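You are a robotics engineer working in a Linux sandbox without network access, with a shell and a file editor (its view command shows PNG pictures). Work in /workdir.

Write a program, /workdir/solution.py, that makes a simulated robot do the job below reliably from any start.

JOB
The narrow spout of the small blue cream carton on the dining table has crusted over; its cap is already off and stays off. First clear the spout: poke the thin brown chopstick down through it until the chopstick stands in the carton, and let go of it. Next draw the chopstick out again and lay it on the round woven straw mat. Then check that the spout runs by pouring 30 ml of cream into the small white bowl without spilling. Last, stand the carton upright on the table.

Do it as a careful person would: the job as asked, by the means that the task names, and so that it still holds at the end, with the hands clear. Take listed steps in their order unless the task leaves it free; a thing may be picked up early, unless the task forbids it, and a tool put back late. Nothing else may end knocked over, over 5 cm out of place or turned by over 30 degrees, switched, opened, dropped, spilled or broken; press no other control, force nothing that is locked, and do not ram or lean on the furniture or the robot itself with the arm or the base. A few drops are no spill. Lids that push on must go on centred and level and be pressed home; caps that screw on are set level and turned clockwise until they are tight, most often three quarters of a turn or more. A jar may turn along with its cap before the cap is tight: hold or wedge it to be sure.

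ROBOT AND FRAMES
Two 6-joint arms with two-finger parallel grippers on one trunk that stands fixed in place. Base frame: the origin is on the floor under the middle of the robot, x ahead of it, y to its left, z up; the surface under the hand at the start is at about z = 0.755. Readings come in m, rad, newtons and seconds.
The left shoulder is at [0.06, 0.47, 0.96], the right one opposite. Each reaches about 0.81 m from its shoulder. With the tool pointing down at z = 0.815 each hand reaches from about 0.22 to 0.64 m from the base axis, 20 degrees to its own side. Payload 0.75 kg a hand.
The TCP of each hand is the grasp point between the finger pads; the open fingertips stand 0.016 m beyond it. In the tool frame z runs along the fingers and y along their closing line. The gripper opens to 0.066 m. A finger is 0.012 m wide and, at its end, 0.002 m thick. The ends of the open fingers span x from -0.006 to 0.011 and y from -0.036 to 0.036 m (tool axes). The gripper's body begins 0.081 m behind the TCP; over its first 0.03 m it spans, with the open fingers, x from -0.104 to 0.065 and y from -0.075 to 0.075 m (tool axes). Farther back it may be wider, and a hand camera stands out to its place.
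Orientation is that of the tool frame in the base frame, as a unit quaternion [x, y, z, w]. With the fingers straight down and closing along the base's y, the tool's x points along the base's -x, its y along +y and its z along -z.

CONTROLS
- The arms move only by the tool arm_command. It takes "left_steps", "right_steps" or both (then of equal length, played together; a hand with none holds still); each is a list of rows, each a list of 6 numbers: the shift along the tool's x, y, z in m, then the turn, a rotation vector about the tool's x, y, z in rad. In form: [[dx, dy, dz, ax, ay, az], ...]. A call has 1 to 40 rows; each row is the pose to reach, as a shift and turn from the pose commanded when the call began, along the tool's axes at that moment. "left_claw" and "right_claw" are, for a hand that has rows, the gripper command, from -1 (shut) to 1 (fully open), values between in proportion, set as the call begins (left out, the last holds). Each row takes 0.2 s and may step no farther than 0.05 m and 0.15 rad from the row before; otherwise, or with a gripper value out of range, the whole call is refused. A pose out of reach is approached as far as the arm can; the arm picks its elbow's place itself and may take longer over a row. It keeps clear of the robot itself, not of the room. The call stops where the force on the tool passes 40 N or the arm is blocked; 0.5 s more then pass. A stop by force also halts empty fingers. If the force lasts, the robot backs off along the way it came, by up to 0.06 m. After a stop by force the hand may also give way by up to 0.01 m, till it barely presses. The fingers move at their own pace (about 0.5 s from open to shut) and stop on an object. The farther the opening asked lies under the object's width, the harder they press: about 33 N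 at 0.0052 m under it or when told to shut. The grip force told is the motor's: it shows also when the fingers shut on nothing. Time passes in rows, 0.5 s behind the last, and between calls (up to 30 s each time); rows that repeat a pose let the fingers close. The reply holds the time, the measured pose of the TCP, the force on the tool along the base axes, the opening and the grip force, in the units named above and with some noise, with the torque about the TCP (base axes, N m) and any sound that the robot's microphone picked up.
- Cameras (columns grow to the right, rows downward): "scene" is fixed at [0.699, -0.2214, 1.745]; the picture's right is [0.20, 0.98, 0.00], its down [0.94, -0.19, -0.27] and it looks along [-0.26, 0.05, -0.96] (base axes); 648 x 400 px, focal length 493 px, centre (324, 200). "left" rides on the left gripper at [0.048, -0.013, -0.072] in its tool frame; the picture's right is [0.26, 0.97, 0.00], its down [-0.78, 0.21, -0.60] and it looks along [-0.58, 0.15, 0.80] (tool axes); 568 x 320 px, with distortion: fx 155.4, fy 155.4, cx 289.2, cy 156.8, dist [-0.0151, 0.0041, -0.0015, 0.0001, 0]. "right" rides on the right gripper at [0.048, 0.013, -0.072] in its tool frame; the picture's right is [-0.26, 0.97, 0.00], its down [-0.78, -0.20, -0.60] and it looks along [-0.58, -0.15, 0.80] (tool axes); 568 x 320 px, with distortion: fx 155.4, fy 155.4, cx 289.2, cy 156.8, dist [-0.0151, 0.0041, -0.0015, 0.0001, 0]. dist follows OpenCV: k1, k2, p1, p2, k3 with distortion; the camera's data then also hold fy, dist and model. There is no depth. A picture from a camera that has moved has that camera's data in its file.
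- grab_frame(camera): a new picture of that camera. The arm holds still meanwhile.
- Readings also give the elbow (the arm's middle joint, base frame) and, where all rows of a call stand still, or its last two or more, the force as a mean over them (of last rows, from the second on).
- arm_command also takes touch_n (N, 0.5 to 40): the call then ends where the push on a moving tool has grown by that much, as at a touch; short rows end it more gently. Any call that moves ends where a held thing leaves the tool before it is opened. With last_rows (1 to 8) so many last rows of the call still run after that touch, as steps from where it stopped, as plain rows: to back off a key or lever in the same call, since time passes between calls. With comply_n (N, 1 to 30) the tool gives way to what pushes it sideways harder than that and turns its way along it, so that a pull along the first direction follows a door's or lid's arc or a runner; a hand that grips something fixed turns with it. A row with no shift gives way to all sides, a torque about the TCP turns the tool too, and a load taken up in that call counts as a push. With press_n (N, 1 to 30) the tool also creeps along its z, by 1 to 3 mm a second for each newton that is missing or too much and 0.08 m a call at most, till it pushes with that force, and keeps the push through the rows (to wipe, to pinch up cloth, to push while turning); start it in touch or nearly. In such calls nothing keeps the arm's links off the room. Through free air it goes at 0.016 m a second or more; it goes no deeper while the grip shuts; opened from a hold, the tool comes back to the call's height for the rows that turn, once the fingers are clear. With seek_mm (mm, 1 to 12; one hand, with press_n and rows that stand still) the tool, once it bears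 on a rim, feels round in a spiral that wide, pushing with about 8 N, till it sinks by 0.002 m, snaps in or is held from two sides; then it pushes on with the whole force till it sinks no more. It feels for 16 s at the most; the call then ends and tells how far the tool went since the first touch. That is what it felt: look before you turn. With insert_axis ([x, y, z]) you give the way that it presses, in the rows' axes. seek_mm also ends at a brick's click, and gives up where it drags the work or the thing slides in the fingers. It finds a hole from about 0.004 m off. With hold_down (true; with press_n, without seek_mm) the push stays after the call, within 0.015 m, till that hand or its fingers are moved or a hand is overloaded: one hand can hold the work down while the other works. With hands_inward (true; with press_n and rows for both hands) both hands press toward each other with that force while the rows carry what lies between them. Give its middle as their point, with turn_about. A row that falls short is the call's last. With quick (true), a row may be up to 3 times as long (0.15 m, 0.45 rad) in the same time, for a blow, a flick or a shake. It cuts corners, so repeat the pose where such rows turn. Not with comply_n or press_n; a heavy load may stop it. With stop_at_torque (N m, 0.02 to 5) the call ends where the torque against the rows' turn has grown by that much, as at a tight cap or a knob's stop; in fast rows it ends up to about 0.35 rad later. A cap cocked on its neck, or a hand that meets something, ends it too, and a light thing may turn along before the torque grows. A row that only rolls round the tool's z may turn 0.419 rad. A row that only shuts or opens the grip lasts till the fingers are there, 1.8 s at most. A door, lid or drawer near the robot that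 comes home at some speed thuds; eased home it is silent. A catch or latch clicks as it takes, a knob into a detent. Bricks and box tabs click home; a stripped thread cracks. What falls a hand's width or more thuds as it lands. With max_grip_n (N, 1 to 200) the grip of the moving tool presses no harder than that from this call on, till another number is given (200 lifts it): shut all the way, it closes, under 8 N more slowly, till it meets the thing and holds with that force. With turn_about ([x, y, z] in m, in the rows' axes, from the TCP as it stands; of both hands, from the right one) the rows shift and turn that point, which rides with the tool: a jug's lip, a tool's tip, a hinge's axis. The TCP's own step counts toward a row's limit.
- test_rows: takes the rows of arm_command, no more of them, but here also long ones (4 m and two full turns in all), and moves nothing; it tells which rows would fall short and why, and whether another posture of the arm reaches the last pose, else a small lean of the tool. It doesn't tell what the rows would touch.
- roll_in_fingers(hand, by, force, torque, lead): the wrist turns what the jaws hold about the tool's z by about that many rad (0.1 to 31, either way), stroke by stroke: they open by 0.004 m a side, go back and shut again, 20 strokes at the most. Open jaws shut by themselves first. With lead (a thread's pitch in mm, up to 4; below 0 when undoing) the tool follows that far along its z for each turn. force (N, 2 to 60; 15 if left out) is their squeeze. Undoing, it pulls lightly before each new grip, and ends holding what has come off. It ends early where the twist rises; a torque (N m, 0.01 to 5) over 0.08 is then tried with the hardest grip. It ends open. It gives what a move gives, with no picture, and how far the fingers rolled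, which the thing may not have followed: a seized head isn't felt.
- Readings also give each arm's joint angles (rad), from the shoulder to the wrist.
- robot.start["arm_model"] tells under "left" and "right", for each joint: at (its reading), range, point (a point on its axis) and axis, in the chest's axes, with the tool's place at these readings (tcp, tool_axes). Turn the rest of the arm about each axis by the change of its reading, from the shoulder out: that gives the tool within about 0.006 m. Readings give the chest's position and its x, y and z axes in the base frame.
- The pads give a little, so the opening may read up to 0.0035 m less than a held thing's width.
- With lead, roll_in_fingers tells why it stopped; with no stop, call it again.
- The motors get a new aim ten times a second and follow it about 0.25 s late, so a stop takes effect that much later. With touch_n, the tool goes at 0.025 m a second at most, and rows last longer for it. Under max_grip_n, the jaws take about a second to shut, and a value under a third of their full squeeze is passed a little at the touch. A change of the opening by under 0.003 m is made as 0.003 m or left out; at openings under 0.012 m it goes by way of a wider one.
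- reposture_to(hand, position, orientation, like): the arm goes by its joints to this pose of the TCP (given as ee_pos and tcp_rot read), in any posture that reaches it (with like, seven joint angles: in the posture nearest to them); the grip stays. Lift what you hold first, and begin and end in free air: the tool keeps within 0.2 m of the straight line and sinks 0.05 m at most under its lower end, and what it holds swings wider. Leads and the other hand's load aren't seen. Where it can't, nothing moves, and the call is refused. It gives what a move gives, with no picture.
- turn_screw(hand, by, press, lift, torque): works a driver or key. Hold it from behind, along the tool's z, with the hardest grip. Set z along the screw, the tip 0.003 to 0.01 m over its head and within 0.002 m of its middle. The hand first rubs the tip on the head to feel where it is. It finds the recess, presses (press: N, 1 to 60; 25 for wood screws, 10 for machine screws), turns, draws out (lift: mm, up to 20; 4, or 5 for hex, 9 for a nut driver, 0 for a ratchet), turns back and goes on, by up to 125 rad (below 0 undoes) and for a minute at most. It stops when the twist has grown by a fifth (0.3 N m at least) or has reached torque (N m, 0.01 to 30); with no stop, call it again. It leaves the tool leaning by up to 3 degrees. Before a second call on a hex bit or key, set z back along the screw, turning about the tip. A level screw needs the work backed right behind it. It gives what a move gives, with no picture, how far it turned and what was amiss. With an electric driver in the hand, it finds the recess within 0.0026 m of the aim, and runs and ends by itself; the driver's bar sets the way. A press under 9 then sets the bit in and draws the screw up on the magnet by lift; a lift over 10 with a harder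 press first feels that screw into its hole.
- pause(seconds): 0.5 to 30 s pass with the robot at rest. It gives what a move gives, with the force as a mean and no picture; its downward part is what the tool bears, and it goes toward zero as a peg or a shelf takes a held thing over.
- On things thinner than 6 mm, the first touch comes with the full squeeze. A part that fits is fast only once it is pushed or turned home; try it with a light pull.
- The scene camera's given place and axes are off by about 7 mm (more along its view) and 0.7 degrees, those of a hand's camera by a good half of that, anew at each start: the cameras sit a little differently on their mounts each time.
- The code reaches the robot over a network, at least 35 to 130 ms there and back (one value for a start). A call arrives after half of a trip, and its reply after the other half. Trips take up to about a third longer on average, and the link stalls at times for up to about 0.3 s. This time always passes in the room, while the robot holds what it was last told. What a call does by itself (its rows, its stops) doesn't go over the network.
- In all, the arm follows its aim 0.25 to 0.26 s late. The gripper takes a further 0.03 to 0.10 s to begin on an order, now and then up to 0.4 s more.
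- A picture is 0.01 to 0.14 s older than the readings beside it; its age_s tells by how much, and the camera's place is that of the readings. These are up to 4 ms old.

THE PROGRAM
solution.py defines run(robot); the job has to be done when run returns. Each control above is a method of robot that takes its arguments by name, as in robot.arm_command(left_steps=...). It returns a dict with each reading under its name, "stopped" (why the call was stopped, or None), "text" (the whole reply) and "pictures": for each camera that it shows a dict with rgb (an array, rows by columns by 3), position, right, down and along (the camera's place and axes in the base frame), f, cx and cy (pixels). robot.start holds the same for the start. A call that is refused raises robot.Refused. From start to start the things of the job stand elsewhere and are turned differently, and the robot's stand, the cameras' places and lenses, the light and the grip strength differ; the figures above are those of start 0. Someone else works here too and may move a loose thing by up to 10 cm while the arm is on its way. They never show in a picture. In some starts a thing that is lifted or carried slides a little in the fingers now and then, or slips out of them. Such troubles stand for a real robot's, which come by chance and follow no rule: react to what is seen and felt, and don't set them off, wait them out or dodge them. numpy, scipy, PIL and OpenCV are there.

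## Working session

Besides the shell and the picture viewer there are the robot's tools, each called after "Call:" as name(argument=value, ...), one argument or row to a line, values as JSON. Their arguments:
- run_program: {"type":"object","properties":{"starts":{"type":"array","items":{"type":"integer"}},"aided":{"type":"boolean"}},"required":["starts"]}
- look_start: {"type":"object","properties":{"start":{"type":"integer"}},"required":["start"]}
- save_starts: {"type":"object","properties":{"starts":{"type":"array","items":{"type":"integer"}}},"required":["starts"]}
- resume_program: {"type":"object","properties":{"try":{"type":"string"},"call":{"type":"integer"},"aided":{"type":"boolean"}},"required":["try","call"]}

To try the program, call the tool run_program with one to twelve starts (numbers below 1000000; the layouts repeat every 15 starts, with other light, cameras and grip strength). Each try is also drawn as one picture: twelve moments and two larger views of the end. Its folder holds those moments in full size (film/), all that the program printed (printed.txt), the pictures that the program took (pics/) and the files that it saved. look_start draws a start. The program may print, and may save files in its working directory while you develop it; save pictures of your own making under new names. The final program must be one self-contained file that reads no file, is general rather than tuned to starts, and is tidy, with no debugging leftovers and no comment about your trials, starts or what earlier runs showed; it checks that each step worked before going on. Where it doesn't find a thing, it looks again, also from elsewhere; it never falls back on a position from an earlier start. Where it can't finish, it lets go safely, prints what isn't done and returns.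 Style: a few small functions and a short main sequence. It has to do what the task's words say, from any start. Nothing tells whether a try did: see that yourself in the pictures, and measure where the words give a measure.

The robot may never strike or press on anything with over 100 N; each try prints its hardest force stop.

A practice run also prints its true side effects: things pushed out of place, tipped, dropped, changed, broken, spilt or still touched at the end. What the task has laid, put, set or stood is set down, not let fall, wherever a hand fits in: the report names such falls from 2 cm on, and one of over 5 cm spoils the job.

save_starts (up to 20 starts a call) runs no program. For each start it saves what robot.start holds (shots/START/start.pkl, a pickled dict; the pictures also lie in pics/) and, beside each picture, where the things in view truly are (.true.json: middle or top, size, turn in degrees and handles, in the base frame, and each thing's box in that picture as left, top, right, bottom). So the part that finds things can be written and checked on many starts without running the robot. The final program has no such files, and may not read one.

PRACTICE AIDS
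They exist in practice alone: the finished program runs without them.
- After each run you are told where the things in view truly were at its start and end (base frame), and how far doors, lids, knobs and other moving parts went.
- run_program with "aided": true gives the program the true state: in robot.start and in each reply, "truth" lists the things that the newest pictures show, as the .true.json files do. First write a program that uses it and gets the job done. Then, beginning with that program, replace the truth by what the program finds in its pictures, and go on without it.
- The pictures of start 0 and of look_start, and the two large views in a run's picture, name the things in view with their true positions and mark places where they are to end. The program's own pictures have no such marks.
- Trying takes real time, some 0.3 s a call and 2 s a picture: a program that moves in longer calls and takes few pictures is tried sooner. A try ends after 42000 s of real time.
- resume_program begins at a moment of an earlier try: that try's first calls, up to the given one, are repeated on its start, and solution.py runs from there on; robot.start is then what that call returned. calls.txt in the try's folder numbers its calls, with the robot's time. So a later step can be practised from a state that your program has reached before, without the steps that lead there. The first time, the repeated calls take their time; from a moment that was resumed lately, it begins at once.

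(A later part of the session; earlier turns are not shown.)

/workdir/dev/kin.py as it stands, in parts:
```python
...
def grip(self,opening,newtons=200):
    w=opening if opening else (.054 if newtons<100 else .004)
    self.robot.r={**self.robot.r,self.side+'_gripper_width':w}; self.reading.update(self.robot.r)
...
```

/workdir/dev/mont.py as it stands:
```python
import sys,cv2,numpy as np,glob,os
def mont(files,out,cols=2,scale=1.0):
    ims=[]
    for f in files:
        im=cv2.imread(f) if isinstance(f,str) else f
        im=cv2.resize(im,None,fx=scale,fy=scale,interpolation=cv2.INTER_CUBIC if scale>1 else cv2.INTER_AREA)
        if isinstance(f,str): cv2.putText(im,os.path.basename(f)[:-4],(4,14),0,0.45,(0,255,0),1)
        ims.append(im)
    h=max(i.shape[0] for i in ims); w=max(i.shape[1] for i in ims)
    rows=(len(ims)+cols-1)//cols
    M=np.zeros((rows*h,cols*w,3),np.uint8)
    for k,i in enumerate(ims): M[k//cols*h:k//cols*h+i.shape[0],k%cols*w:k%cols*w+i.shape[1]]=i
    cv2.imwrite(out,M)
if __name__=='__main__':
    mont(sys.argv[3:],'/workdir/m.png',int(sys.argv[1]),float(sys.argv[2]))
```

Call:
run_program(
  starts=[41,45,46,47,48,53,50,51,52,54,55,56],
  aided=true,
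)

```text
start 41: the program ran to its end; ended at 520 s after 344 calls; force stops 0; side effects: ramekin tipped; spilled 32 ml or g; ramekin was pushed out of place; ramekin is still touched; something was spilt; picture: runs/024_start41/film.png
truly, at the start (base frame, m): chopstick middle [0.363, -0.267, 0.758], turned -27.0 degrees; cream carton top [0.53, -0.149, 0.759], turned -81.0 degrees; woven place mat middle [0.564, 0.144, 0.757], turned -29.0 degrees; heavy cream carton middle [0.53, -0.149, 0.821], turned -81.0 degrees; ramekin middle [0.648, -0.297, 0.776], turned -142.0 degrees; lid middle [0.5, -0.42, 0.76], turned 90.0 degrees
truly, at the end (base frame, m): chopstick middle [0.564, 0.145, 0.762], turned 129.0 degrees; cream carton top [0.532, -0.148, 0.759], turned -81.0 degrees; woven place mat middle [0.564, 0.144, 0.757], turned -29.0 degrees; heavy cream carton middle [0.532, -0.148, 0.821], turned -81.0 degrees; ramekin middle [0.555, -0.256, 1.408], turned 163.0 degrees; dining table top [0.55, -0.15, 0.755], turned 90.0 degrees

start 45: the program ran to its end; ended at 599 s after 380 calls; force stops 0; side effects: ramekin tipped; spilled 31 ml or g; ramekin was pushed out of place; ramekin is still touched; something was spilt; picture: runs/024_start45/film.png
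truly, at the start (base frame, m): chopstick middle [0.433, -0.293, 0.758], turned 137.0 degrees; cream carton top [0.531, -0.181, 0.759], turned 91.0 degrees; woven place mat middle [0.505, 0.043, 0.757], turned -36.0 degrees; heavy cream carton middle [0.531, -0.181, 0.821], turned 91.0 degrees; ramekin middle [0.636, -0.379, 0.776], turned -65.0 degrees; dining table top [0.6, -0.15, 0.755], turned 90.0 degrees; lid middle [0.55, -0.42, 0.76], turned 90.0 degrees
truly, at the end (base frame, m): chopstick middle [0.508, 0.044, 0.762], turned 119.0 degrees; cream carton top [0.536, -0.176, 0.759], turned 91.0 degrees; woven place mat middle [0.505, 0.043, 0.757], turned -36.0 degrees; heavy cream carton middle [0.536, -0.176, 0.821], turned 91.0 degrees; ramekin middle [0.434, -0.213, 1.396], turned 89.0 degrees; dining table top [0.6, -0.15, 0.755], turned 90.0 degrees
139 FAILURE poke_spout the chopstick misses the spout

start 46: the program ran to its end; ended at 460 s after 325 calls; force stops 0; side effects: ramekin tipped; spilled 29 ml or g; ramekin was pushed out of place; ramekin is still touched; something was spilt; picture: runs/024_start46/film.png
truly, at the start (base frame, m): chopstick middle [0.423, -0.239, 0.758], turned -177.0 degrees; cream carton top [0.63, -0.089, 0.759], turned 40.0 degrees; woven place mat middle [0.55, 0.135, 0.757], turned 144.0 degrees; heavy cream carton middle [0.63, -0.089, 0.821], turned 40.0 degrees; ramekin middle [0.631, -0.24, 0.776], turned -36.0 degrees; dining table top [0.55, -0.15, 0.755], turned 90.0 degrees; lid middle [0.5, -0.42, 0.76], turned 90.0 degrees; juice jug middle [0.797, -0.14, 0.82], turned 30.0 degrees
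truly, at the end (base frame, m): chopstick middle [0.551, 0.136, 0.762], turned -30.0 degrees; cream carton top [0.571, -0.139, 0.759], turned 39.0 degrees; woven place mat middle [0.55, 0.134, 0.757], turned 144.0 degrees; heavy cream carton middle [0.571, -0.139, 0.821], turned 39.0 degrees; ramekin middle [0.538, -0.228, 1.393], turned 68.0 degrees; dining table top [0.55, -0.15, 0.755], turned 90.0 degrees

start 47: the program ran to its end; ended at 552 s after 366 calls; force stops 0; side effects: ramekin tipped; spilled 32 ml or g; ramekin was pushed out of place; ramekin is still touched; something was spilt; picture: runs/024_start47/film.png
truly, at the start (base frame, m): chopstick middle [0.436, -0.341, 0.758], turned 167.0 degrees; cream carton top [0.377, -0.183, 0.759], turned -92.0 degrees; woven place mat middle [0.55, 0.165, 0.757], turned 7.0 degrees; heavy cream carton middle [0.377, -0.183, 0.821], turned -92.0 degrees; ramekin middle [0.611, -0.295, 0.776], turned -111.0 degrees; dining table top [0.55, -0.15, 0.755], turned 90.0 degrees; lid middle [0.5, -0.42, 0.76], turned 90.0 degrees
truly, at the end (base frame, m): chopstick middle [0.547, 0.159, 0.762], turned 161.0 degrees; cream carton top [0.381, -0.184, 0.759], turned -91.0 degrees; woven place mat middle [0.55, 0.165, 0.757], turned 7.0 degrees; heavy cream carton middle [0.381, -0.184, 0.821], turned -91.0 degrees; ramekin middle [0.446, -0.254, 1.426], turned 167.0 degrees; dining table top [0.55, -0.15, 0.755], turned 90.0 degrees

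start 48: the program ran to its end; ended at 684 s after 459 calls; force stops 0; side effects: ramekin tipped; spilled 29 ml or g; ramekin was pushed out of place; ramekin is still touched; something was spilt; picture: runs/024_start48/film.png
truly, at the start (base frame, m): chopstick middle [0.426, -0.323, 0.758], turned 158.0 degrees; cream carton top [0.405, -0.111, 0.759], turned -177.0 degrees; woven place mat middle [0.524, 0.1, 0.757], turned 72.0 degrees; heavy cream carton middle [0.405, -0.111, 0.821], turned -177.0 degrees; ramekin middle [0.612, -0.315, 0.776], turned -8.0 degrees; dining table top [0.55, -0.15, 0.755], turned 90.0 degrees; lid middle [0.5, -0.42, 0.76], turned 90.0 degrees
truly, at the end (base frame, m): chopstick middle [0.523, 0.099, 0.762], turned -70.0 degrees; cream carton top [0.414, -0.112, 0.759], turned -177.0 degrees; woven place mat middle [0.524, 0.1, 0.757], turned 72.0 degrees; heavy cream carton middle [0.414, -0.112, 0.821], turned -177.0 degrees; ramekin middle [0.457, -0.276, 1.424], turned 28.0 degrees; dining table top [0.55, -0.15, 0.755], turned 90.0 degrees
87 FAILURE poke_spout the fingers missed the stick
128 FAILURE poke_spout the stick has been moved
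169 FAILURE poke_spout the stick has been moved

start 53: the program ran to its end; ended at 505 s after 329 calls; force stops 0; side effects: ramekin tipped; spilled 30 ml or g; ramekin was pushed out of place; ramekin is still touched; something was spilt; picture: runs/024_start53/film.png
truly, at the start (base frame, m): chopstick middle [0.398, -0.224, 0.758], turned -5.0 degrees; cream carton top [0.454, -0.145, 0.759], turned -178.0 degrees; woven place mat middle [0.488, 0.06, 0.757], turned -133.0 degrees; heavy cream carton middle [0.454, -0.145, 0.821], turned -178.0 degrees; ramekin middle [0.643, -0.256, 0.776], turned 17.0 degrees; dining table top [0.55, -0.1, 0.755], turned 90.0 degrees; lid middle [0.5, -0.37, 0.76], turned 90.0 degrees
truly, at the end (base frame, m): chopstick middle [0.492, 0.063, 0.762], turned -61.0 degrees; cream carton top [0.458, -0.139, 0.759], turned 180.0 degrees; woven place mat middle [0.488, 0.06, 0.757], turned -133.0 degrees; heavy cream carton middle [0.458, -0.139, 0.821], turned 180.0 degrees; ramekin middle [0.545, -0.256, 1.4], turned 9.0 degrees; dining table top [0.55, -0.1, 0.755], turned 90.0 degrees

start 50: the program ran to its end; ended at 194 s after 100 calls; force stops 0; side effects: none; picture: runs/024_start50/film.png
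truly, at the start (base frame, m): chopstick middle [0.426, -0.356, 0.758], turned 101.0 degrees; cream carton top [0.626, -0.139, 0.759], turned -83.0 degrees; woven place mat middle [0.543, 0.159, 0.757], turned -114.0 degrees; heavy cream carton middle [0.626, -0.139, 0.821], turned -83.0 degrees; ramekin middle [0.574, -0.245, 0.776], turned 178.0 degrees; dining table top [0.55, -0.15, 0.755], turned 90.0 degrees; lid middle [0.5, -0.42, 0.76], turned 90.0 degrees
truly, at the end (base frame, m): chopstick middle [0.426, -0.356, 0.758], turned 101.0 degrees; cream carton top [0.626, -0.139, 0.759], turned -83.0 degrees; woven place mat middle [0.543, 0.159, 0.757], turned -114.0 degrees; heavy cream carton middle [0.626, -0.139, 0.821], turned -83.0 degrees; ramekin middle [0.574, -0.245, 0.776], turned 178.0 degrees; dining table top [0.55, -0.15, 0.755], turned 90.0 degrees; lid middle [0.5, -0.42, 0.76], turned 90.0 degrees
66 FAILURE find_things the cameras do not agree on where the mat is
66 FAILURE find_things the cameras do not agree on where the mat is
68 REFUSED arm_command 1.003030303030303 is not a number from -1 to 1
70 REFUSED arm_command 1.003030303030303 is not a number from -1 to 1
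72 REFUSED arm_command 1.003030303030303 is not a number from -1 to 1
74 REFUSED arm_command 1.003030303030303 is not a number from -1 to 1
76 REFUSED arm_command 1.003030303030303 is not a number from -1 to 1
78 REFUSED arm_command 1.003030303030303 is not a number from -1 to 1
80 REFUSED arm_command 1.003030303030303 is not a number from -1 to 1
82 REFUSED arm_command 1.003030303030303 is not a number from -1 to 1
84 REFUSED arm_command 1.003030303030303 is not a number from -1 to 1
86 REFUSED arm_command 1.003030303030303 is not a number from -1 to 1
88 REFUSED arm_command 1.003030303030303 is not a number from -1 to 1
90 REFUSED arm_command 1.003030303030303 is not a number from -1 to 1
92 REFUSED arm_command 1.003030303030303 is not a number from -1 to 1
94 REFUSED arm_command 1.003030303030303 is not a number from -1 to 1
96 REFUSED arm_command 1.003030303030303 is not a number from -1 to 1
98 REFUSED arm_command 1.003030303030303 is not a number from -1 to 1
100 REFUSED arm_command 1.003030303030303 is not a number from -1 to 1
Gave up: 1.003030303030303 is not a number from -1 to 1. Not done: find the things on the table; stand the chopstick in the carton; draw the chopstick out and lay it on the mat; pour 30 ml of cream into the bowl; stand the carton upright on the table

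start 51: the program ran to its end; ended at 519 s after 355 calls; force stops 0; side effects: ramekin tipped; spilled 34 ml or g; ramekin was pushed out of place; ramekin is still touched; something was spilt; picture: runs/024_start51/film.png
truly, at the start (base frame, m): chopstick middle [0.362, -0.304, 0.758], turned 173.0 degrees; woven place mat middle [0.477, 0.023, 0.757], turned -60.0 degrees; heavy cream carton middle [0.491, -0.232, 0.821], turned 4.0 degrees; ramekin middle [0.655, -0.299, 0.776], turned -3.0 degrees; dining table top [0.55, -0.2, 0.755], turned 90.0 degrees; lid middle [0.5, -0.47, 0.76], turned 90.0 degrees
truly, at the end (base frame, m): chopstick middle [0.477, 0.023, 0.762], turned 120.0 degrees; cream carton top [0.491, -0.233, 0.759], turned 4.0 degrees; woven place mat middle [0.477, 0.023, 0.757], turned -60.0 degrees; heavy cream carton middle [0.491, -0.233, 0.821], turned 4.0 degrees; ramekin middle [0.554, -0.27, 1.389], turned 10.0 degrees; dining table top [0.55, -0.2, 0.755], turned 90.0 degrees
87 FAILURE poke_spout the fingers missed the stick

start 52: the program ran to its end; ended at 483 s after 331 calls; force stops 0; side effects: ramekin tipped; spilled 32 ml or g; ramekin was pushed out of place; ramekin is still touched; something was spilt; picture: runs/024_start52/film.png
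truly, at the start (base frame, m): chopstick middle [0.445, -0.234, 0.758], turned -108.0 degrees; cream carton top [0.439, -0.134, 0.759], turned 53.0 degrees; woven place mat middle [0.574, 0.18, 0.757], turned -75.0 degrees; heavy cream carton middle [0.439, -0.134, 0.821], turned 53.0 degrees; ramekin middle [0.4, -0.351, 0.776], turned -154.0 degrees; dining table top [0.55, -0.15, 0.755], turned 90.0 degrees; lid middle [0.5, -0.42, 0.76], turned 90.0 degrees
truly, at the end (base frame, m): chopstick middle [0.561, 0.164, 0.762], turned 150.0 degrees; cream carton top [0.439, -0.132, 0.759], turned 53.0 degrees; woven place mat middle [0.574, 0.18, 0.757], turned -74.0 degrees; heavy cream carton middle [0.439, -0.132, 0.821], turned 53.0 degrees; ramekin middle [0.462, -0.351, 1.466], turned 10.0 degrees; dining table top [0.55, -0.15, 0.755], turned 90.0 degrees

start 54: the program ran to its end; ended at 486 s after 356 calls; force stops 0; side effects: spilled 23 ml or g; ramekin was pushed out of place; ramekin was dropped, not set down; something was spilt; picture: runs/024_start54/film.png
truly, at the start (base frame, m): chopstick middle [0.376, -0.336, 0.758], turned 42.0 degrees; cream carton top [0.551, -0.179, 0.759], turned 174.0 degrees; woven place mat middle [0.553, 0.105, 0.757], turned 19.0 degrees; heavy cream carton middle [0.551, -0.179, 0.821], turned 174.0 degrees; ramekin middle [0.609, -0.309, 0.776], turned 128.0 degrees; lid middle [0.5, -0.42, 0.76], turned 90.0 degrees
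truly, at the end (base frame, m): chopstick middle [0.553, 0.102, 0.762], turned 160.0 degrees; cream carton top [0.536, -0.176, 0.759], turned 171.0 degrees; woven place mat middle [0.553, 0.105, 0.757], turned 19.0 degrees; heavy cream carton middle [0.536, -0.176, 0.821], turned 171.0 degrees; ramekin middle [0.619, -0.517, 0.776], turned 139.0 degrees; dining table top [0.55, -0.15, 0.755], turned 90.0 degrees; lid middle [0.5, -0.42, 0.76], turned 90.0 degrees; green napkin middle [0.95, -0.45, 0.756], its own corners [[1.106, -0.519, 0.756], [1.105, -0.514, 0.757], [0.805, -0.531, 0.757], [0.805, -0.531, 0.756]], 52% lying open
356 STOPPED stopped in row 7 (right hand): the held thing left the tool; the commanded pose is now the measured one
Traceback (most recent call last):
  File "solution.py", line 1225, in run
    if _DUMP and _OUT and 'stand_carton DONE' in _OUT[-1]: _dump(_CELL[0])
                                                           ~~~~~^^^^^^^^^^
  File "solution.py", line 1287, in _dump
    arm.play(arm.sweep(arm.ordered, goal)); cell.robot.pause(seconds=8); _say('dumped', down(goal), arm.opening)
    ~~~~~~~~^^^^^^^^^^^^^^^^^^^^^^^^^^^^^^
  File "solution.py", line 220, in play
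    raise Failure(f"the {self.side} arm did not arrive: {self.reading['stopped'] or 'out of reach'}")
<run_path>.Failure: the right arm did not arrive: stopped in row 7 (right hand): the held thing left the tool; the commanded pose is now the measured one

start 55: the program ran to its end; ended at 1618 s after 737 calls; force stops 0; side effects: none; picture: runs/024_start55/film.png
truly, at the start (base frame, m): chopstick middle [0.341, -0.356, 0.758], turned 23.0 degrees; cream carton top [0.467, -0.223, 0.759], turned -180.0 degrees; woven place mat middle [0.554, 0.073, 0.757], turned 137.0 degrees; heavy cream carton middle [0.467, -0.223, 0.821], turned -180.0 degrees; ramekin middle [0.518, -0.368, 0.776], turned 123.0 degrees; dining table top [0.5, -0.2, 0.755], turned 90.0 degrees; lid middle [0.45, -0.47, 0.76], turned 90.0 degrees
truly, at the end (base frame, m): chopstick middle [0.355, -0.435, 0.758], turned 21.0 degrees; cream carton top [0.467, -0.223, 0.759], turned -180.0 degrees; woven place mat middle [0.554, 0.073, 0.757], turned 137.0 degrees; heavy cream carton middle [0.467, -0.223, 0.821], turned -180.0 degrees; ramekin middle [0.518, -0.368, 0.776], turned 123.0 degrees; dining table top [0.5, -0.2, 0.755], turned 90.0 degrees; lid middle [0.45, -0.47, 0.76], turned 90.0 degrees
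83 FAILURE poke_spout the stick has been moved
203 FAILURE poke_spout things keep changing their places
261 FAILURE poke_spout the stick has been moved
354 FAILURE poke_spout the fingers missed the stick
441 FAILURE poke_spout the fingers missed the stick
471 FAILURE poke_spout the right arm did not arrive: out of reach
546 FAILURE poke_spout the stick has been moved
630 FAILURE poke_spout the stick has been moved
733 FAILURE poke_spout the fingers missed the stick
Gave up: the fingers missed the stick. Not done: stand the chopstick in the carton; draw the chopstick out and lay it on the mat; pour 30 ml of cream into the bowl; stand the carton upright on the table

start 56: the program ran to its end; ended at 498 s after 345 calls; force stops 0; side effects: ramekin tipped; spilled 30 ml or g; ramekin was pushed out of place; ramekin is still touched; something was spilt; picture: runs/024_start56/film.png
truly, at the start (base frame, m): chopstick middle [0.363, -0.267, 0.758], turned -27.0 degrees; cream carton top [0.53, -0.149, 0.759], turned -81.0 degrees; woven place mat middle [0.564, 0.144, 0.757], turned -29.0 degrees; heavy cream carton middle [0.53, -0.149, 0.821], turned -81.0 degrees; ramekin middle [0.648, -0.297, 0.776], turned -142.0 degrees; lid middle [0.5, -0.42, 0.76], turned 90.0 degrees
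truly, at the end (base frame, m): chopstick middle [0.553, 0.13, 0.762], turned 120.0 degrees; cream carton top [0.53, -0.149, 0.759], turned -82.0 degrees; woven place mat middle [0.564, 0.144, 0.757], turned -29.0 degrees; heavy cream carton middle [0.53, -0.149, 0.821], turned -82.0 degrees; ramekin middle [0.553, -0.272, 1.396], turned 169.0 degrees; dining table top [0.55, -0.15, 0.755], turned 90.0 degrees
```

```bash
cd /workdir
cat runs/024_start50/verbose.txt | head -30; echo; cut -c1-200 runs/024_start55/verbose.txt | head -150
```

```text
66 FAILURE find_things the cameras do not agree on where the mat is
66 FAILURE find_things the cameras do not agree on where the mat is
68 REFUSED arm_command 1.003030303030303 is not a number from -1 to 1
70 REFUSED arm_command 1.003030303030303 is not a number from -1 to 1
72 REFUSED arm_command 1.003030303030303 is not a number from -1 to 1
74 REFUSED arm_command 1.003030303030303 is not a number from -1 to 1
76 REFUSED arm_command 1.003030303030303 is not a number from -1 to 1
78 REFUSED arm_command 1.003030303030303 is not a number from -1 to 1
80 REFUSED arm_command 1.003030303030303 is not a number from -1 to 1
82 REFUSED arm_command 1.003030303030303 is not a number from -1 to 1
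84 REFUSED arm_command 1.003030303030303 is not a number from -1 to 1
86 REFUSED arm_command 1.003030303030303 is not a number from -1 to 1
88 REFUSED arm_command 1.003030303030303 is not a number from -1 to 1
90 REFUSED arm_command 1.003030303030303 is not a number from -1 to 1
92 REFUSED arm_command 1.003030303030303 is not a number from -1 to 1
94 REFUSED arm_command 1.003030303030303 is not a number from -1 to 1
96 REFUSED arm_command 1.003030303030303 is not a number from -1 to 1
98 REFUSED arm_command 1.003030303030303 is not a number from -1 to 1
100 REFUSED arm_command 1.003030303030303 is not a number from -1 to 1
cpu 26.012609627 calls 100

66 settle stick 0.55 [ 0.3375 -0.3552  0.7578] z [ 0.39 -0.92  0.  ] err [-3.  1. -0.] tilt 0
66 calibrate scene 0.70  left 0.90 [ 1.1  0.   0.2 -2.5  2.5  1. ] right 0.98 [ 0.5 -0.  -0.2 -0.4  0.5 -0.5]
66 find_things DONE t 142
70 settle stick 0.54 [ 0.3369 -0.3555  0.7579] z [ 0.39 -0.92  0.  ] err [-4.  1. -0.] tilt 0
71 choose right cost 0.00 q [ 0.66 -0.01  2.14  0.01  1.01 -1.29]
76 settle stick 0.49 [ 0.338  -0.355   0.7584] z [ 0.39 -0.92  0.  ] err [-3.  1.  0.] tilt 0
76 choose right cost 0.00 q [ 0.66 -0.    2.13  0.01  1.01 -1.3 ]
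83 settle stick -0.50 [ 0.3498 -0.3826  0.758 ] z [ 0.39 -0.92  0.  ] err [-5. 52.  0.] tilt 23
83 settle stick 0.05 [ 0.2826 -0.3338  0.7578] z [-0.  1.  0.] err [-72. 101.  -0.] tilt 23
83 settle stick 0.05 [ 0.2826 -0.3338  0.7578] z [-0.  1.  0.] err [-72. 101.  -0.] tilt 23
83 settle stick 0.00 [ 0.4627 -0.2211  0.8647] z [0.24 0.16 0.96] err [108. 214. 107.] tilt 23
83 FAILURE poke_spout the stick has been moved
91 settle stick -0.50 [ 0.3498 -0.3826  0.758 ] z [ 0.39 -0.92  0.  ] err [-5. 52.  0.] tilt 23
91 settle stick 0.12 [ 0.2805 -0.3     0.7578] z [ 0.01 -1.    0.  ] err [-75. 135.  -0.] tilt 23
91 settle stick 0.12 [ 0.2805 -0.3     0.7578] z [ 0.01 -1.    0.  ] err [-75. 135.  -0.] tilt 23
91 settle stick -0.31 [ 0.4593 -0.2211  0.8677] z [0.01 0.16 0.99] err [104. 214. 110.] tilt 23
95 settle stick -0.58 [ 0.338 -0.355  0.758] z [ 0.39 -0.92  0.  ] err [-17.  80.   0.] tilt 23
95 settle stick 0.08 [ 0.2813 -0.3417  0.7578] z [-0.  1.  0.] err [-74.  93.  -0.] tilt 23
95 settle stick 0.08 [ 0.2813 -0.3417  0.7578] z [-0.  1.  0.] err [-74.  93.  -0.] tilt 23
95 settle stick -0.39 [ 0.4586 -0.2224  0.8664] z [-0.14  0.17  0.98] err [104. 213. 108.] tilt 23
100 settle stick -0.58 [ 0.344  -0.3677  0.758 ] z [ 0.4  -0.92  0.  ] err [-11.  67.  -0.] tilt 23
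100 settle stick 0.16 [ 0.2809 -0.2965  0.7576] z [ 0.01 -1.    0.  ] err [-74. 139.  -0.] tilt 23
100 settle stick 0.16 [ 0.2809 -0.2965  0.7576] z [ 0.01 -1.    0.  ] err [-74. 139.  -0.] tilt 23
100 settle stick -0.45 [ 0.4586 -0.2224  0.8664] z [-0.14  0.17  0.98] err [104. 213. 108.] tilt 23
104 settle stick -0.57 [ 0.3225 -0.3181  0.758 ] z [ 0.4  -0.92  0.  ] err [-32. 117.  -0.] tilt 23
104 settle stick 0.21 [ 0.2811 -0.26    0.7577] z [ 0. -1.  0.] err [-74. 175.  -0.] tilt 23
104 settle stick 0.22 [ 0.2813 -0.2905  0.7577] z [ 0. -1.  0.] err [-74. 145.  -0.] tilt 23
104 settle stick -0.40 [ 0.4609 -0.2206  0.8664] z [-0.12  0.16  0.98] err [106. 214. 108.] tilt 23
108 settle stick -0.56 [ 0.3225 -0.3181  0.758 ] z [ 0.4  -0.92  0.  ] err [-32. 117.  -0.] tilt 23
108 settle stick 0.35 [ 0.2809 -0.26    0.7577] z [ 0. -1.  0.] err [-74. 175.  -0.] tilt 23
112 settle stick 0.31 [ 0.2814 -0.258   0.758 ] z [-0. -1.  0.] err [-74. 177.  -0.] tilt 23
112 settle stick 0.31 [ 0.2814 -0.258   0.758 ] z [-0. -1.  0.] err [-74. 177.  -0.] tilt 23
115 choose right cost 0.00 q [ 0.92  0.17  1.9   0.01  1.06 -0.63]
120 settle stick 0.20 [ 0.2806 -0.298   0.7579] z [ 0.01 -1.    0.  ] err [-74. 137.  -0.] tilt 23
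120 settle stick 0.20 [ 0.2806 -0.3     0.7579] z [ 0.01 -1.    0.  ] err [-74. 135.  -0.] tilt 23
124 settle stick 0.00 [ 0.2805 -0.3     0.7577] z [ 0.01 -1.    0.  ] err [-75. 135.  -0.] tilt 23
124 settle stick 0.01 [ 0.2806 -0.3005  0.7578] z [ 0.01 -1.    0.  ] err [-74. 134.  -0.] tilt 23
124 settle stick 0.01 [ 0.2806 -0.3005  0.7578] z [ 0.01 -1.    0.  ] err [-74. 134.  -0.] tilt 23
124 settle stick -0.07 [ 0.4634 -0.2227  0.865 ] z [-0.2   0.19  0.96] err [108. 212. 107.] tilt 23
129 settle stick 0.22 [ 0.2808 -0.298   0.7575] z [ 0.01 -1.    0.  ] err [-74. 137.  -0.] tilt 23
129 settle stick 0.21 [ 0.2807 -0.2985  0.7576] z [ 0.01 -1.    0.  ] err [-74. 137.  -0.] tilt 23
130 choose right cost 0.00 q [ 0.85  0.07  2.03  0.01  1.03 -0.71]
135 settle stick 0.25 [ 0.2804 -0.334   0.7578] z [ 0.01 -1.    0.  ] err [-75. 101.  -0.] tilt 23
135 settle stick 0.26 [ 0.2807 -0.34    0.7579] z [ 0.01 -1.    0.  ] err [-74.  95.  -0.] tilt 23
139 settle stick 0.08 [ 0.2806 -0.34    0.7577] z [ 0.01 -1.    0.  ] err [-74.  95.  -0.] tilt 23
139 settle stick 0.07 [ 0.2807 -0.3425  0.7578] z [ 0.01 -1.    0.  ] err [-74.  92.  -0.] tilt 23
139 settle stick 0.07 [ 0.2807 -0.3425  0.7578] z [ 0.01 -1.    0.  ] err [-74.  92.  -0.] tilt 23
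139 settle stick -0.27 [ 0.4697 -0.2233  0.8637] z [-0.24  0.23  0.94] err [115. 212. 106.] tilt 23
144 settle stick 0.18 [ 0.2808 -0.328   0.7575] z [ 0.01 -1.    0.  ] err [-74. 107.  -0.] tilt 23
144 settle stick 0.15 [ 0.2805 -0.3     0.7574] z [ 0.01 -1.    0.  ] err [-74. 135.  -1.] tilt 23
145 choose right cost 0.00 q [ 0.79  0.01  2.12  0.01  1.01 -0.77]
150 settle stick 0.29 [ 0.2803 -0.356   0.7578] z [ 0. -1.  0.] err [-75.  79.  -0.] tilt 23
150 settle stick 0.30 [ 0.2801 -0.3557  0.7578] z [0. 1. 0.] err [-75.  79.  -0.] tilt 23
154 settle stick 0.15 [ 0.2803 -0.362   0.7577] z [ 0. -1.  0.] err [-75.  73.  -0.] tilt 23
154 settle stick 0.22 [ 0.2798 -0.3357  0.7576] z [0.02 1.   0.  ] err [-75.  99.  -0.] tilt 23
154 settle stick 0.22 [ 0.2798 -0.3357  0.7576] z [0.02 1.   0.  ] err [-75.  99.  -0.] tilt 23
154 settle stick -0.12 [ 0.464  -0.223   0.8647] z [-0.22  0.19  0.96] err [109. 212. 107.] tilt 23
159 settle stick 0.18 [ 0.2807 -0.352   0.7576] z [ 0.01 -1.    0.  ] err [-74.  83.  -0.] tilt 23
159 settle stick 0.16 [ 0.2804 -0.298   0.7573] z [ 0.01 -1.    0.  ] err [-75. 137.  -1.] tilt 23
160 choose right cost 0.00 q [ 0.74 -0.04  2.18  0.01  1.   -0.82]
165 settle stick 0.28 [ 0.2803 -0.372   0.7578] z [ 0. -1.  0.] err [-75.  63.  -0.] tilt 23
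165 settle stick 0.24 [ 0.2808 -0.38    0.7578] z [ 0.01 -1.    0.  ] err [-74.  55.  -0.] tilt 23
169 settle stick 0.15 [ 0.2806 -0.376   0.7577] z [ 0. -1.  0.] err [-74.  59.  -0.] tilt 23
169 settle stick 0.19 [ 0.2802 -0.3377  0.7575] z [0.01 1.   0.  ] err [-75.  97.  -0.] tilt 23
169 settle stick 0.19 [ 0.2802 -0.3377  0.7575] z [0.01 1.   0.  ] err [-75.  97.  -0.] tilt 23
169 settle stick -0.10 [ 0.464  -0.2232  0.8642] z [-0.22  0.21  0.95] err [109. 212. 106.] tilt 23
174 settle stick 0.14 [ 0.2808 -0.35    0.7576] z [ 0.01 -1.    0.  ] err [-74.  85.  -0.] tilt 23
174 settle stick 0.15 [ 0.2805 -0.298   0.7573] z [ 0. -1.  0.] err [-75. 137.  -1.] tilt 23
174 settle stick 0.15 [ 0.2805 -0.298   0.7573] z [ 0. -1.  0.] err [-75. 137.  -1.] tilt 23
174 settle stick -0.33 [ 0.464  -0.2232  0.8642] z [-0.22  0.21  0.95] err [109. 212. 106.] tilt 23
178 settle stick 0.12 [ 0.2818 -0.332   0.758 ] z [ 0. -1.  0.] err [-73. 103.  -0.] tilt 23
178 settle stick 0.18 [ 0.2813 -0.26    0.7577] z [ 0. -1.  0.] err [-74. 175.  -0.] tilt 23
178 settle stick 0.18 [ 0.2814 -0.2925  0.7577] z [ 0. -1.  0.] err [-74. 143.  -0.] tilt 23
178 settle stick -0.40 [ 0.464  -0.2232  0.8642] z [-0.22  0.21  0.95] err [109. 212. 106.] tilt 23
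182 settle stick 0.11 [ 0.2815 -0.332   0.758 ] z [ 0. -1.  0.] err [-74. 103.  -0.] tilt 23
182 settle stick 0.32 [ 0.281  -0.26    0.7577] z [ 0. -1.  0.] err [-74. 175.  -0.] tilt 23
186 settle stick 0.29 [ 0.2815 -0.26    0.7579] z [-0. -1.  0.] err [-73. 175.  -0.] tilt 23
186 settle stick 0.29 [ 0.2815 -0.26    0.7579] z [-0. -1.  0.] err [-73. 175.  -0.] tilt 23
188 choose right cost 0.00 q [ 0.92  0.16  1.91  0.01  1.06 -0.63]
193 settle stick 0.18 [ 0.2806 -0.3     0.7579] z [ 0.01 -1.    0.  ] err [-74. 135.  -0.] tilt 23
193 settle stick 0.21 [ 0.2805 -0.302   0.7579] z [ 0.01 -1.    0.  ] err [-74. 133.  -0.] tilt 23
197 settle stick 0.03 [ 0.2806 -0.302   0.7577] z [ 0.01 -1.    0.  ] err [-74. 133.  -0.] tilt 23
197 settle stick -0.01 [ 0.2805 -0.3085  0.7578] z [ 0.01 -1.    0.  ] err [-74. 126.  -0.] tilt 23
197 settle stick -0.01 [ 0.2805 -0.3085  0.7578] z [ 0.01 -1.    0.  ] err [-74. 126.  -0.] tilt 23
197 settle stick -0.12 [ 0.464  -0.2227  0.8646] z [-0.22  0.2   0.95] err [109. 212. 107.] tilt 23
202 settle stick 0.19 [ 0.2807 -0.3     0.7575] z [ 0.01 -1.    0.  ] err [-74. 135.  -1.] tilt 23
202 settle stick 0.19 [ 0.2806 -0.3005  0.7575] z [ 0.01 -1.    0.  ] err [-74. 134.  -0.] tilt 23
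203 choose right cost 0.00 q [ 0.85  0.07  2.04  0.01  1.03 -0.71]
203 FAILURE poke_spout things keep changing their places
209 settle stick 0.14 [ 0.2804 -0.3     0.7578] z [ 0.01 -1.    0.  ] err [-75. 135.  -0.] tilt 23
209 settle stick 0.14 [ 0.2805 -0.3     0.7578] z [ 0.01 -1.    0.  ] err [-75. 135.  -0.] tilt 23
209 settle stick 0.14 [ 0.2805 -0.3     0.7578] z [ 0.01 -1.    0.  ] err [-75. 135.  -0.] tilt 23
209 settle stick -0.34 [ 0.4635 -0.2232  0.864 ] z [0.19 0.24 0.95] err [108. 212. 106.] tilt 23
213 settle stick 0.03 [ 0.2807 -0.3     0.7578] z [ 0. -1.  0.] err [-74. 135.  -0.] tilt 23
213 settle stick 0.08 [ 0.2813 -0.3337  0.7578] z [-0.  1.  0.] err [-74. 101.  -0.] tilt 23
213 settle stick 0.08 [ 0.2813 -0.3337  0.7578] z [-0.  1.  0.] err [-74. 101.  -0.] tilt 23
213 settle stick -0.37 [ 0.4676 -0.2215  0.8656] z [-0.18  0.17  0.97] err [113. 213. 108.] tilt 23
218 settle stick 0.13 [ 0.2809 -0.296   0.7575] z [ 0.01 -1.    0.  ] err [-74. 139.  -0.] tilt 23
218 settle stick 0.13 [ 0.2808 -0.2965  0.7576] z [ 0.01 -1.    0.  ] err [-74. 139.  -0.] tilt 23
218 settle stick 0.13 [ 0.2808 -0.2965  0.7576] z [ 0.01 -1.    0.  ] err [-74. 139.  -0.] tilt 23
218 settle stick -0.46 [ 0.4676 -0.2215  0.8656] z [-0.18  0.17  0.97] err [113. 213. 108.] tilt 23
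222 settle stick 0.22 [ 0.2814 -0.292   0.7577] z [ 0. -1.  0.] err [-74. 143.  -0.] tilt 23
222 settle stick 0.20 [ 0.2813 -0.262   0.7577] z [ 0.01 -1.    0.  ] err [-74. 173.  -0.] tilt 23
224 choose right cost 0.00 q [ 0.86  0.09  2.01  0.01  1.03 -0.69]
229 settle stick 0.18 [ 0.2801 -0.332   0.7578] z [ 0. -1.  0.] err [-75. 103.  -0.] tilt 23
229 settle stick 0.20 [ 0.2808 -0.336   0.7579] z [ 0.01 -1.    0.  ] err [-74.  99.  -0.] tilt 23
233 settle stick 0.04 [ 0.2809 -0.336   0.7578] z [ 0.01 -1.    0.  ] err [-74.  99.  -0.] tilt 23
233 settle stick 0.07 [ 0.2807 -0.3425  0.7578] z [ 0.01 -1.    0.  ] err [-74.  92.  -0.] tilt 23
233 settle stick 0.07 [ 0.2807 -0.3425  0.7578] z [ 0.01 -1.    0.  ] err [-74.  92.  -0.] tilt 23
233 settle stick -0.22 [ 0.4697 -0.2233  0.8631] z [-0.23  0.22  0.95] err [115. 212. 105.] tilt 23
238 settle stick 0.18 [ 0.2809 -0.328   0.7576] z [ 0.01 -1.    0.  ] err [-74. 107.  -0.] tilt 23
238 settle stick 0.16 [ 0.2806 -0.3085  0.7575] z [ 0.01 -1.    0.  ] err [-74. 126.  -0.] tilt 23
239 choose right cost 0.00 q [ 0.79  0.01  2.12  0.01  1.01 -0.77]
244 settle stick 0.27 [ 0.28   -0.352   0.7578] z [-0. -1.  0.] err [-75.  83.  -0.] tilt 23
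244 settle stick 0.25 [ 0.28   -0.3517  0.7578] z [0. 1. 0.] err [-75.  83.  -0.] tilt 23
248 settle stick 0.15 [ 0.2807 -0.36    0.7577] z [ 0.01 -1.    0.  ] err [-74.  75.  -0.] tilt 23
248 settle stick 0.21 [ 0.2798 -0.3377  0.7576] z [0.02 1.   0.  ] err [-75.  97.  -0.] tilt 23
249 choose right cost 0.00 q [ 0.72 -0.06  2.2   0.01  1.   -0.84]
254 settle stick 0.28 [ 0.2807 -0.37    0.7578] z [ 0. -1.  0.] err [-74.  65.  -0.] tilt 23
254 settle stick 0.33 [ 0.2806 -0.3717  0.7578] z [-0.  1.  0.] err [-74.  63.  -0.] tilt 23
254 choose right cost 0.00 q [ 0.69 -0.08  2.22  0.01  1.   -0.87]
261 settle stick 0.17 [ 0.2804 -0.35    0.7579] z [ 0. -1.  0.] err [-75.  85.  -0.] tilt 23
261 settle stick 0.08 [ 0.2801 -0.2977  0.7578] z [0. 1. 0.] err [-75. 137.  -0.] tilt 23
261 FAILURE poke_spout the stick has been moved
265 let_go DONE t 600
269 settle stick 0.11 [ 0.2806 -0.31    0.7579] z [ 0.01 -1.    0.  ] err [-74. 125.  -0.] tilt 23
269 settle stick 0.13 [ 0.2804 -0.3     0.7578] z [ 0.01 -1.    0.  ] err [-75. 135.  -0.] tilt 23
269 settle stick 0.13 [ 0.2804 -0.3     0.7578] z [ 0.01 -1.    0.  ] err [-75. 135.  -0.] tilt 23
269 settle stick -0.37 [ 0.4732 -0.2269  0.8648] z [-0.2   0.2   0.96] err [118. 208. 107.] tilt 23
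273 settle stick 0.02 [ 0.2811 -0.35    0.7579] z [ 0.01 -1.    0.  ] err [-74.  85.  -0.] tilt 23
273 settle stick 0.07 [ 0.2812 -0.3337  0.7578] z [-0.  1.  0.] err [-74. 101.  -0.] tilt 23
273 settle stick 0.07 [ 0.2812 -0.3337  0.7578] z [-0.  1.  0.] err [-74. 101.  -0.] tilt 23
273 settle stick -0.39 [ 0.4731 -0.2264  0.8652] z [-0.2   0.18  0.96] err [118. 209. 107.] tilt 23
278 settle stick 0.14 [ 0.2811 -0.31    0.7577] z [ 0.01 -1.    0.  ] err [-74. 125.  -0.] tilt 23
278 settle stick 0.11 [ 0.2807 -0.2985  0.7576] z [ 0.01 -1.    0.  ] err [-74. 137.  -0.] tilt 23
278 settle stick 0.11 [ 0.2807 -0.2985  0.7576] z [ 0.01 -1.    0.  ] err [-74. 137.  -0.] tilt 23
278 settle stick -0.40 [ 0.4602 -0.2226  0.8657] z [0.06 0.26 0.96] err [105. 212. 108.] tilt 23
282 settle stick 0.12 [ 0.2816 -0.31    0.7579] z [ 0. -1.  0.] err [-73. 125.  -0.] tilt 23
282 settle stick 0.18 [ 0.2814 -0.2925  0.7578] z [ 0. -1.  0.] err [-74. 143.  -0.] tilt 23
282 settle stick 0.18 [ 0.2814 -0.2925  0.7578] z [ 0. -1.  0.] err [-74. 143.  -0.] tilt 23
282 settle stick -0.40 [ 0.465  -0.2291  0.8634] z [-0.23  0.23  0.95] err [110. 206. 105.] tilt 23
286 settle stick 0.17 [ 0.2813 -0.31    0.7579] z [ 0. -1.  0.] err [-74. 125.  -0.] tilt 23
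286 settle stick 0.31 [ 0.281  -0.26    0.7577] z [ 0. -1.  0.] err [-74. 175.  -0.] tilt 23
290 settle stick 0.30 [ 0.2815 -0.258   0.758 ] z [-0. -1.  0.] err [-73. 177.  -0.] tilt 23
290 settle stick 0.30 [ 0.2815 -0.258   0.758 ] z [-0. -1.  0.] err [-73. 177.  -0.] tilt 23
293 choose right cost 0.00 q [ 0.92  0.17  1.9   0.01  1.06 -0.63]
298 settle stick 0.19 [ 0.2804 -0.298   0.7579] z [ 0.01 -1.    0.  ] err [-75. 137.  -0.] tilt 23
298 settle stick 0.19 [ 0.2805 -0.3     0.7579] z [ 0.01 -1.    0.  ] err [-74. 135.  -0.] tilt 23
302 settle stick -0.01 [ 0.2804 -0.3     0.7577] z [ 0.01 -1.    0.  ] err [-75. 135.  -0.] tilt 23
302 settle stick 0.02 [ 0.2805 -0.3025  0.7578] z [ 0.01 -1.    0.  ] err [-75. 132.  -0.] tilt 23
```

```bash
cd /workdir && cat dev/off.py; cat dev/cal.py; cat dev/sub.py; ls runs/024_start50 runs/024_start50/pics | head -60
```

```text
import sys,json,pickle,time,glob,os
import numpy as np
sys.path.insert(0,'/workdir/dev')
from mont import mont
for f in sorted(glob.glob('/workdir/src/*.py')): exec(compile(open(f).read(),f,'exec'))
np.set_printoptions(precision=2,suppress=True,linewidth=180)
def layout(s):
    T={t['name']:t for t in json.load(open(f'/workdir/shots/{s%15}/pics/000_scene.true.json'))['things']}
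    P={}
    for n,k in (('mat','woven place mat'),('bowl','ramekin'),('carton','heavy cream carton'),('stick','chopstick'),('cap','lid')):
        if k not in T: continue
        t=T[k]; P[n]=move([*t['centre'][:2],TABLE])@turn(Z,radians(t['yaw']))
    P['stick']=P['stick']@move(.003*Z)@turn(X,pi/2)
    return P
class Feed:
    def __init__(s,start): s.start=start
    def grab_frame(s,camera): return s.r
def load(run):
    st,log=pickle.load(open(f'/workdir/runs/{run}/log.pkl','rb'))[:2]
    f=Feed(st); cell=Cell(f); views=[]
    for i,(name,kw,r) in enumerate(log):
        if r is None: continue
        if name=='grab_frame':
            f.r=r; v=View(cell,kw['camera']); v.raw=r['pictures'][kw['camera']]; v.call=i+1; v.truth=r.get('truth'); views.append(v)
        else: cell.reading.update(r)
    return cell,views,log
def show(v,poses=None,S=2,mask='mat'):
    im=np.clip(v.rgb[:,:,::-1],0,255).copy()
    if mask: im[np.isnan(v.tinted(mask))]+=(0,0,50)
    im=cv2.resize(np.clip(im,0,255).astype(np.uint8),None,fx=S,fy=S,interpolation=cv2.INTER_CUBIC)
    for n,P in (poses or v.cell.poses).items():
        px,nr,sc=v.trace(SHAPES[n],P[None]); vt=votes(v,n,P[None],.0015)[0]
        for p,w in zip(px[:,0].T,vt):
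            if np.isfinite(w): cv2.circle(im,tuple((((p+.5)*S-.5)*16).astype(int)),int(12*S),(0,255,0) if w>0 else (255,0,255),-1,cv2.LINE_AA,4)
    cv2.putText(im,f'{v.camera} {getattr(v,"call","")}',(4,16),0,.55,(0,255,255),1)
    return im
def compare(cell,P):
    ns=[n for n in ('mat','bowl','carton','cap','stick') if n in cell.poses and n in P]
    A=np.array([cell.poses[n][:2,3] for n in ns]); B=np.array([P[n][:2,3] for n in ns])
    a,b=A[:3]-A[:3].mean(0),B[:3]-B[:3].mean(0); ang=np.arctan2((a[:,0]*b[:,1]-a[:,1]*b[:,0]).sum(),(a*b).sum())
    R=turn(Z,ang)[:2,:2]; E=((A-A[:3].mean(0))@R.T+B[:3].mean(0)-B)*1e3
    yaw=(np.degrees(bearing(cell.poses['carton'][:,0])+ang-bearing(P['carton'][:,0]))+45)%90-45
    sy=(np.degrees(bearing(cell.poses['stick'][:,2])+ang-bearing(P['stick'][:,2]))+90)%180-90 if 'stick' in ns else 0
    return ' '.join(f'{n} {e[0]:.1f},{e[1]:.1f}' for n,e in zip(ns,E))+f' cyaw {yaw:.1f} syaw {sy:.1f} gauge {np.degrees(ang):.1f}'
NM={'mat':'woven place mat','bowl':'ramekin','carton':'heavy cream carton','stick':'chopstick','cap':'lid'}
def cases(run,name=None,kind=None,calls=None):
    st,log,C=pickle.load(open(f'{run}/log.pkl','rb')); f=Feed(st)
    for c in C:
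        if (name and c['name']!=name) or (kind and c['kind']!=kind) or (calls and c['call'] not in calls): continue
        cell=Cell(f); cell.poses=dict(c['poses']); cell.load,cell.hold=c['load'],c['hold']
        for k,e in c['errors'].items(): cell.errors[k][:]=e
        pass
        V=[]
        for call,cam,post in c['views']:
            f.r=log[call-1][2]; cell.reading.update(lastr(log,call)); v=View(cell,cam); v.call=call; V.append(v)
        cell.reading.update(lastr(log,c['call']))
        yield c,cell,V
def crop(v,pose,name='stick',size=300,mask='stick',dots=True):
    px=v.trace(SHAPES[name],pose[None])[0][:,0]; H,W=v.rgb.shape[:2]
    ok=np.isfinite(px[0])&(px[0]>-20)&(px[0]<W+20)&(px[1]>-20)&(px[1]<H+20)
    if not ok.any(): return np.zeros((size,size,3),np.uint8)
    px=px[:,ok]; c=(px.min(1)+px.max(1))/2; h=max((px.max(1)-px.min(1)).max()/2+15,30); S=int(np.clip(size/(2*h)+1,1,5))
    im=show(v,{name:pose} if dots else {name:move([9,9,9])},S,mask)
    im=cv2.resize(cv2.getRectSubPix(im,(int(2*h*S),)*2,tuple(map(float,c*S))),(size,size),interpolation=cv2.INTER_AREA)
    cv2.putText(im,f'{v.camera} {v.call}',(4,14),0,.45,(0,255,255),1); return im
def lastr(log,call): return next((r for n,k,r in log[:call][::-1] if r and n!='grab_frame'),{})
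from off import *
from multiprocessing import Pool
def survey_views(run):
    st,log=pickle.load(open(run+'/log.pkl','rb'))[:2]
    f=Feed(st); cell=Cell(f); views=[]; n=0
    for i,(name,kw,r) in enumerate(log):
        if r is None: continue
        if name=='grab_frame':
            f.r=r; v=View(cell,kw['camera']); v.call=i+1; views.append(v); n+=kw['camera']=='scene'
            if n==3: break
        else: cell.reading.update(r)
    return cell,views[-1:]+views[:-1]
def one(run):
    try: cell,V=survey_views(run)
    except Exception as e: return run+' '+repr(e)
    t=time.process_time()
    try: cell.calibrate(V); ok=''
    except Failure as e: ok='FAIL %s'%e
    t=time.process_time()-t
    s=int(run.split('start')[1])
    out='%s n%d %.0fs %s'%(run[-11:],len(V),t,ok)
    for cam in ('scene','left','right'):
        W=[v for v in V if v.camera==cam]
        out+=' %s %s'%(cam[0],'/'.join('%.0f'%(100*support(W,n,cell.poses[n])) for n in ('mat','carton','bowl','stick') if n in cell.poses))
    if 'stick' in cell.poses: out+=' | '+compare(cell,layout(s))
    out+=' | L %.1f R %.1f'%tuple(np.abs(cell.errors[k]/ARM_SPREAD).max() for k in ('left','right'))+' cam %s'%V[0].mount[:3,3]
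    return out
if __name__=='__main__':
    runs=sum((sorted(glob.glob(f'/workdir/runs/{p}*')) for p in sys.argv[1:]),[])
    with Pool(2) as p:
        for o in p.imap(one,runs): print(o,flush=True)
def sub(p,*pairs):
    p='/workdir/src/'+{'a':'a_base','b':'b_vision','c':'c_cell','d':'d_job'}[p]+'.py'; s=open(p).read()
    for a,b in pairs:
        if isinstance(a,tuple): i=s.index(a[0]); j=s.index(a[1],i) if a[1] else len(s); s=s[:i]+b+s[j:]
        else: assert s.count(a)==1,(a,s.count(a)); s=s.replace(a,b)
    open(p,'w').write(s)
runs/024_start50:
calls.txt
film
film.png
log.pkl
pics
printed.txt
solution.py
verbose.txt

runs/024_start50/pics:
000_left.json
000_left.png
000_right.json
000_right.png
000_scene.json
000_scene.png
007_left.json
007_left.png
011_left.json
011_left.png
015_left.json
015_left.png
020_left.json
020_left.png
024_left.json
024_left.png
028_left.json
028_left.png
030_scene.json
030_scene.png
034_left.json
034_left.png
038_right.json
038_right.png
043_right.json
043_right.png
047_right.json
047_right.png
051_right.json
051_right.png
055_right.json
055_right.png
059_right.json
059_right.png
063_right.json
063_right.png
067_right.json
067_right.png
072_right.json
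072_right.png
076_right.json
076_right.png
078_scene.json
078_scene.png
081_right.json
081_right.png
083_scene.json
083_scene.png
```

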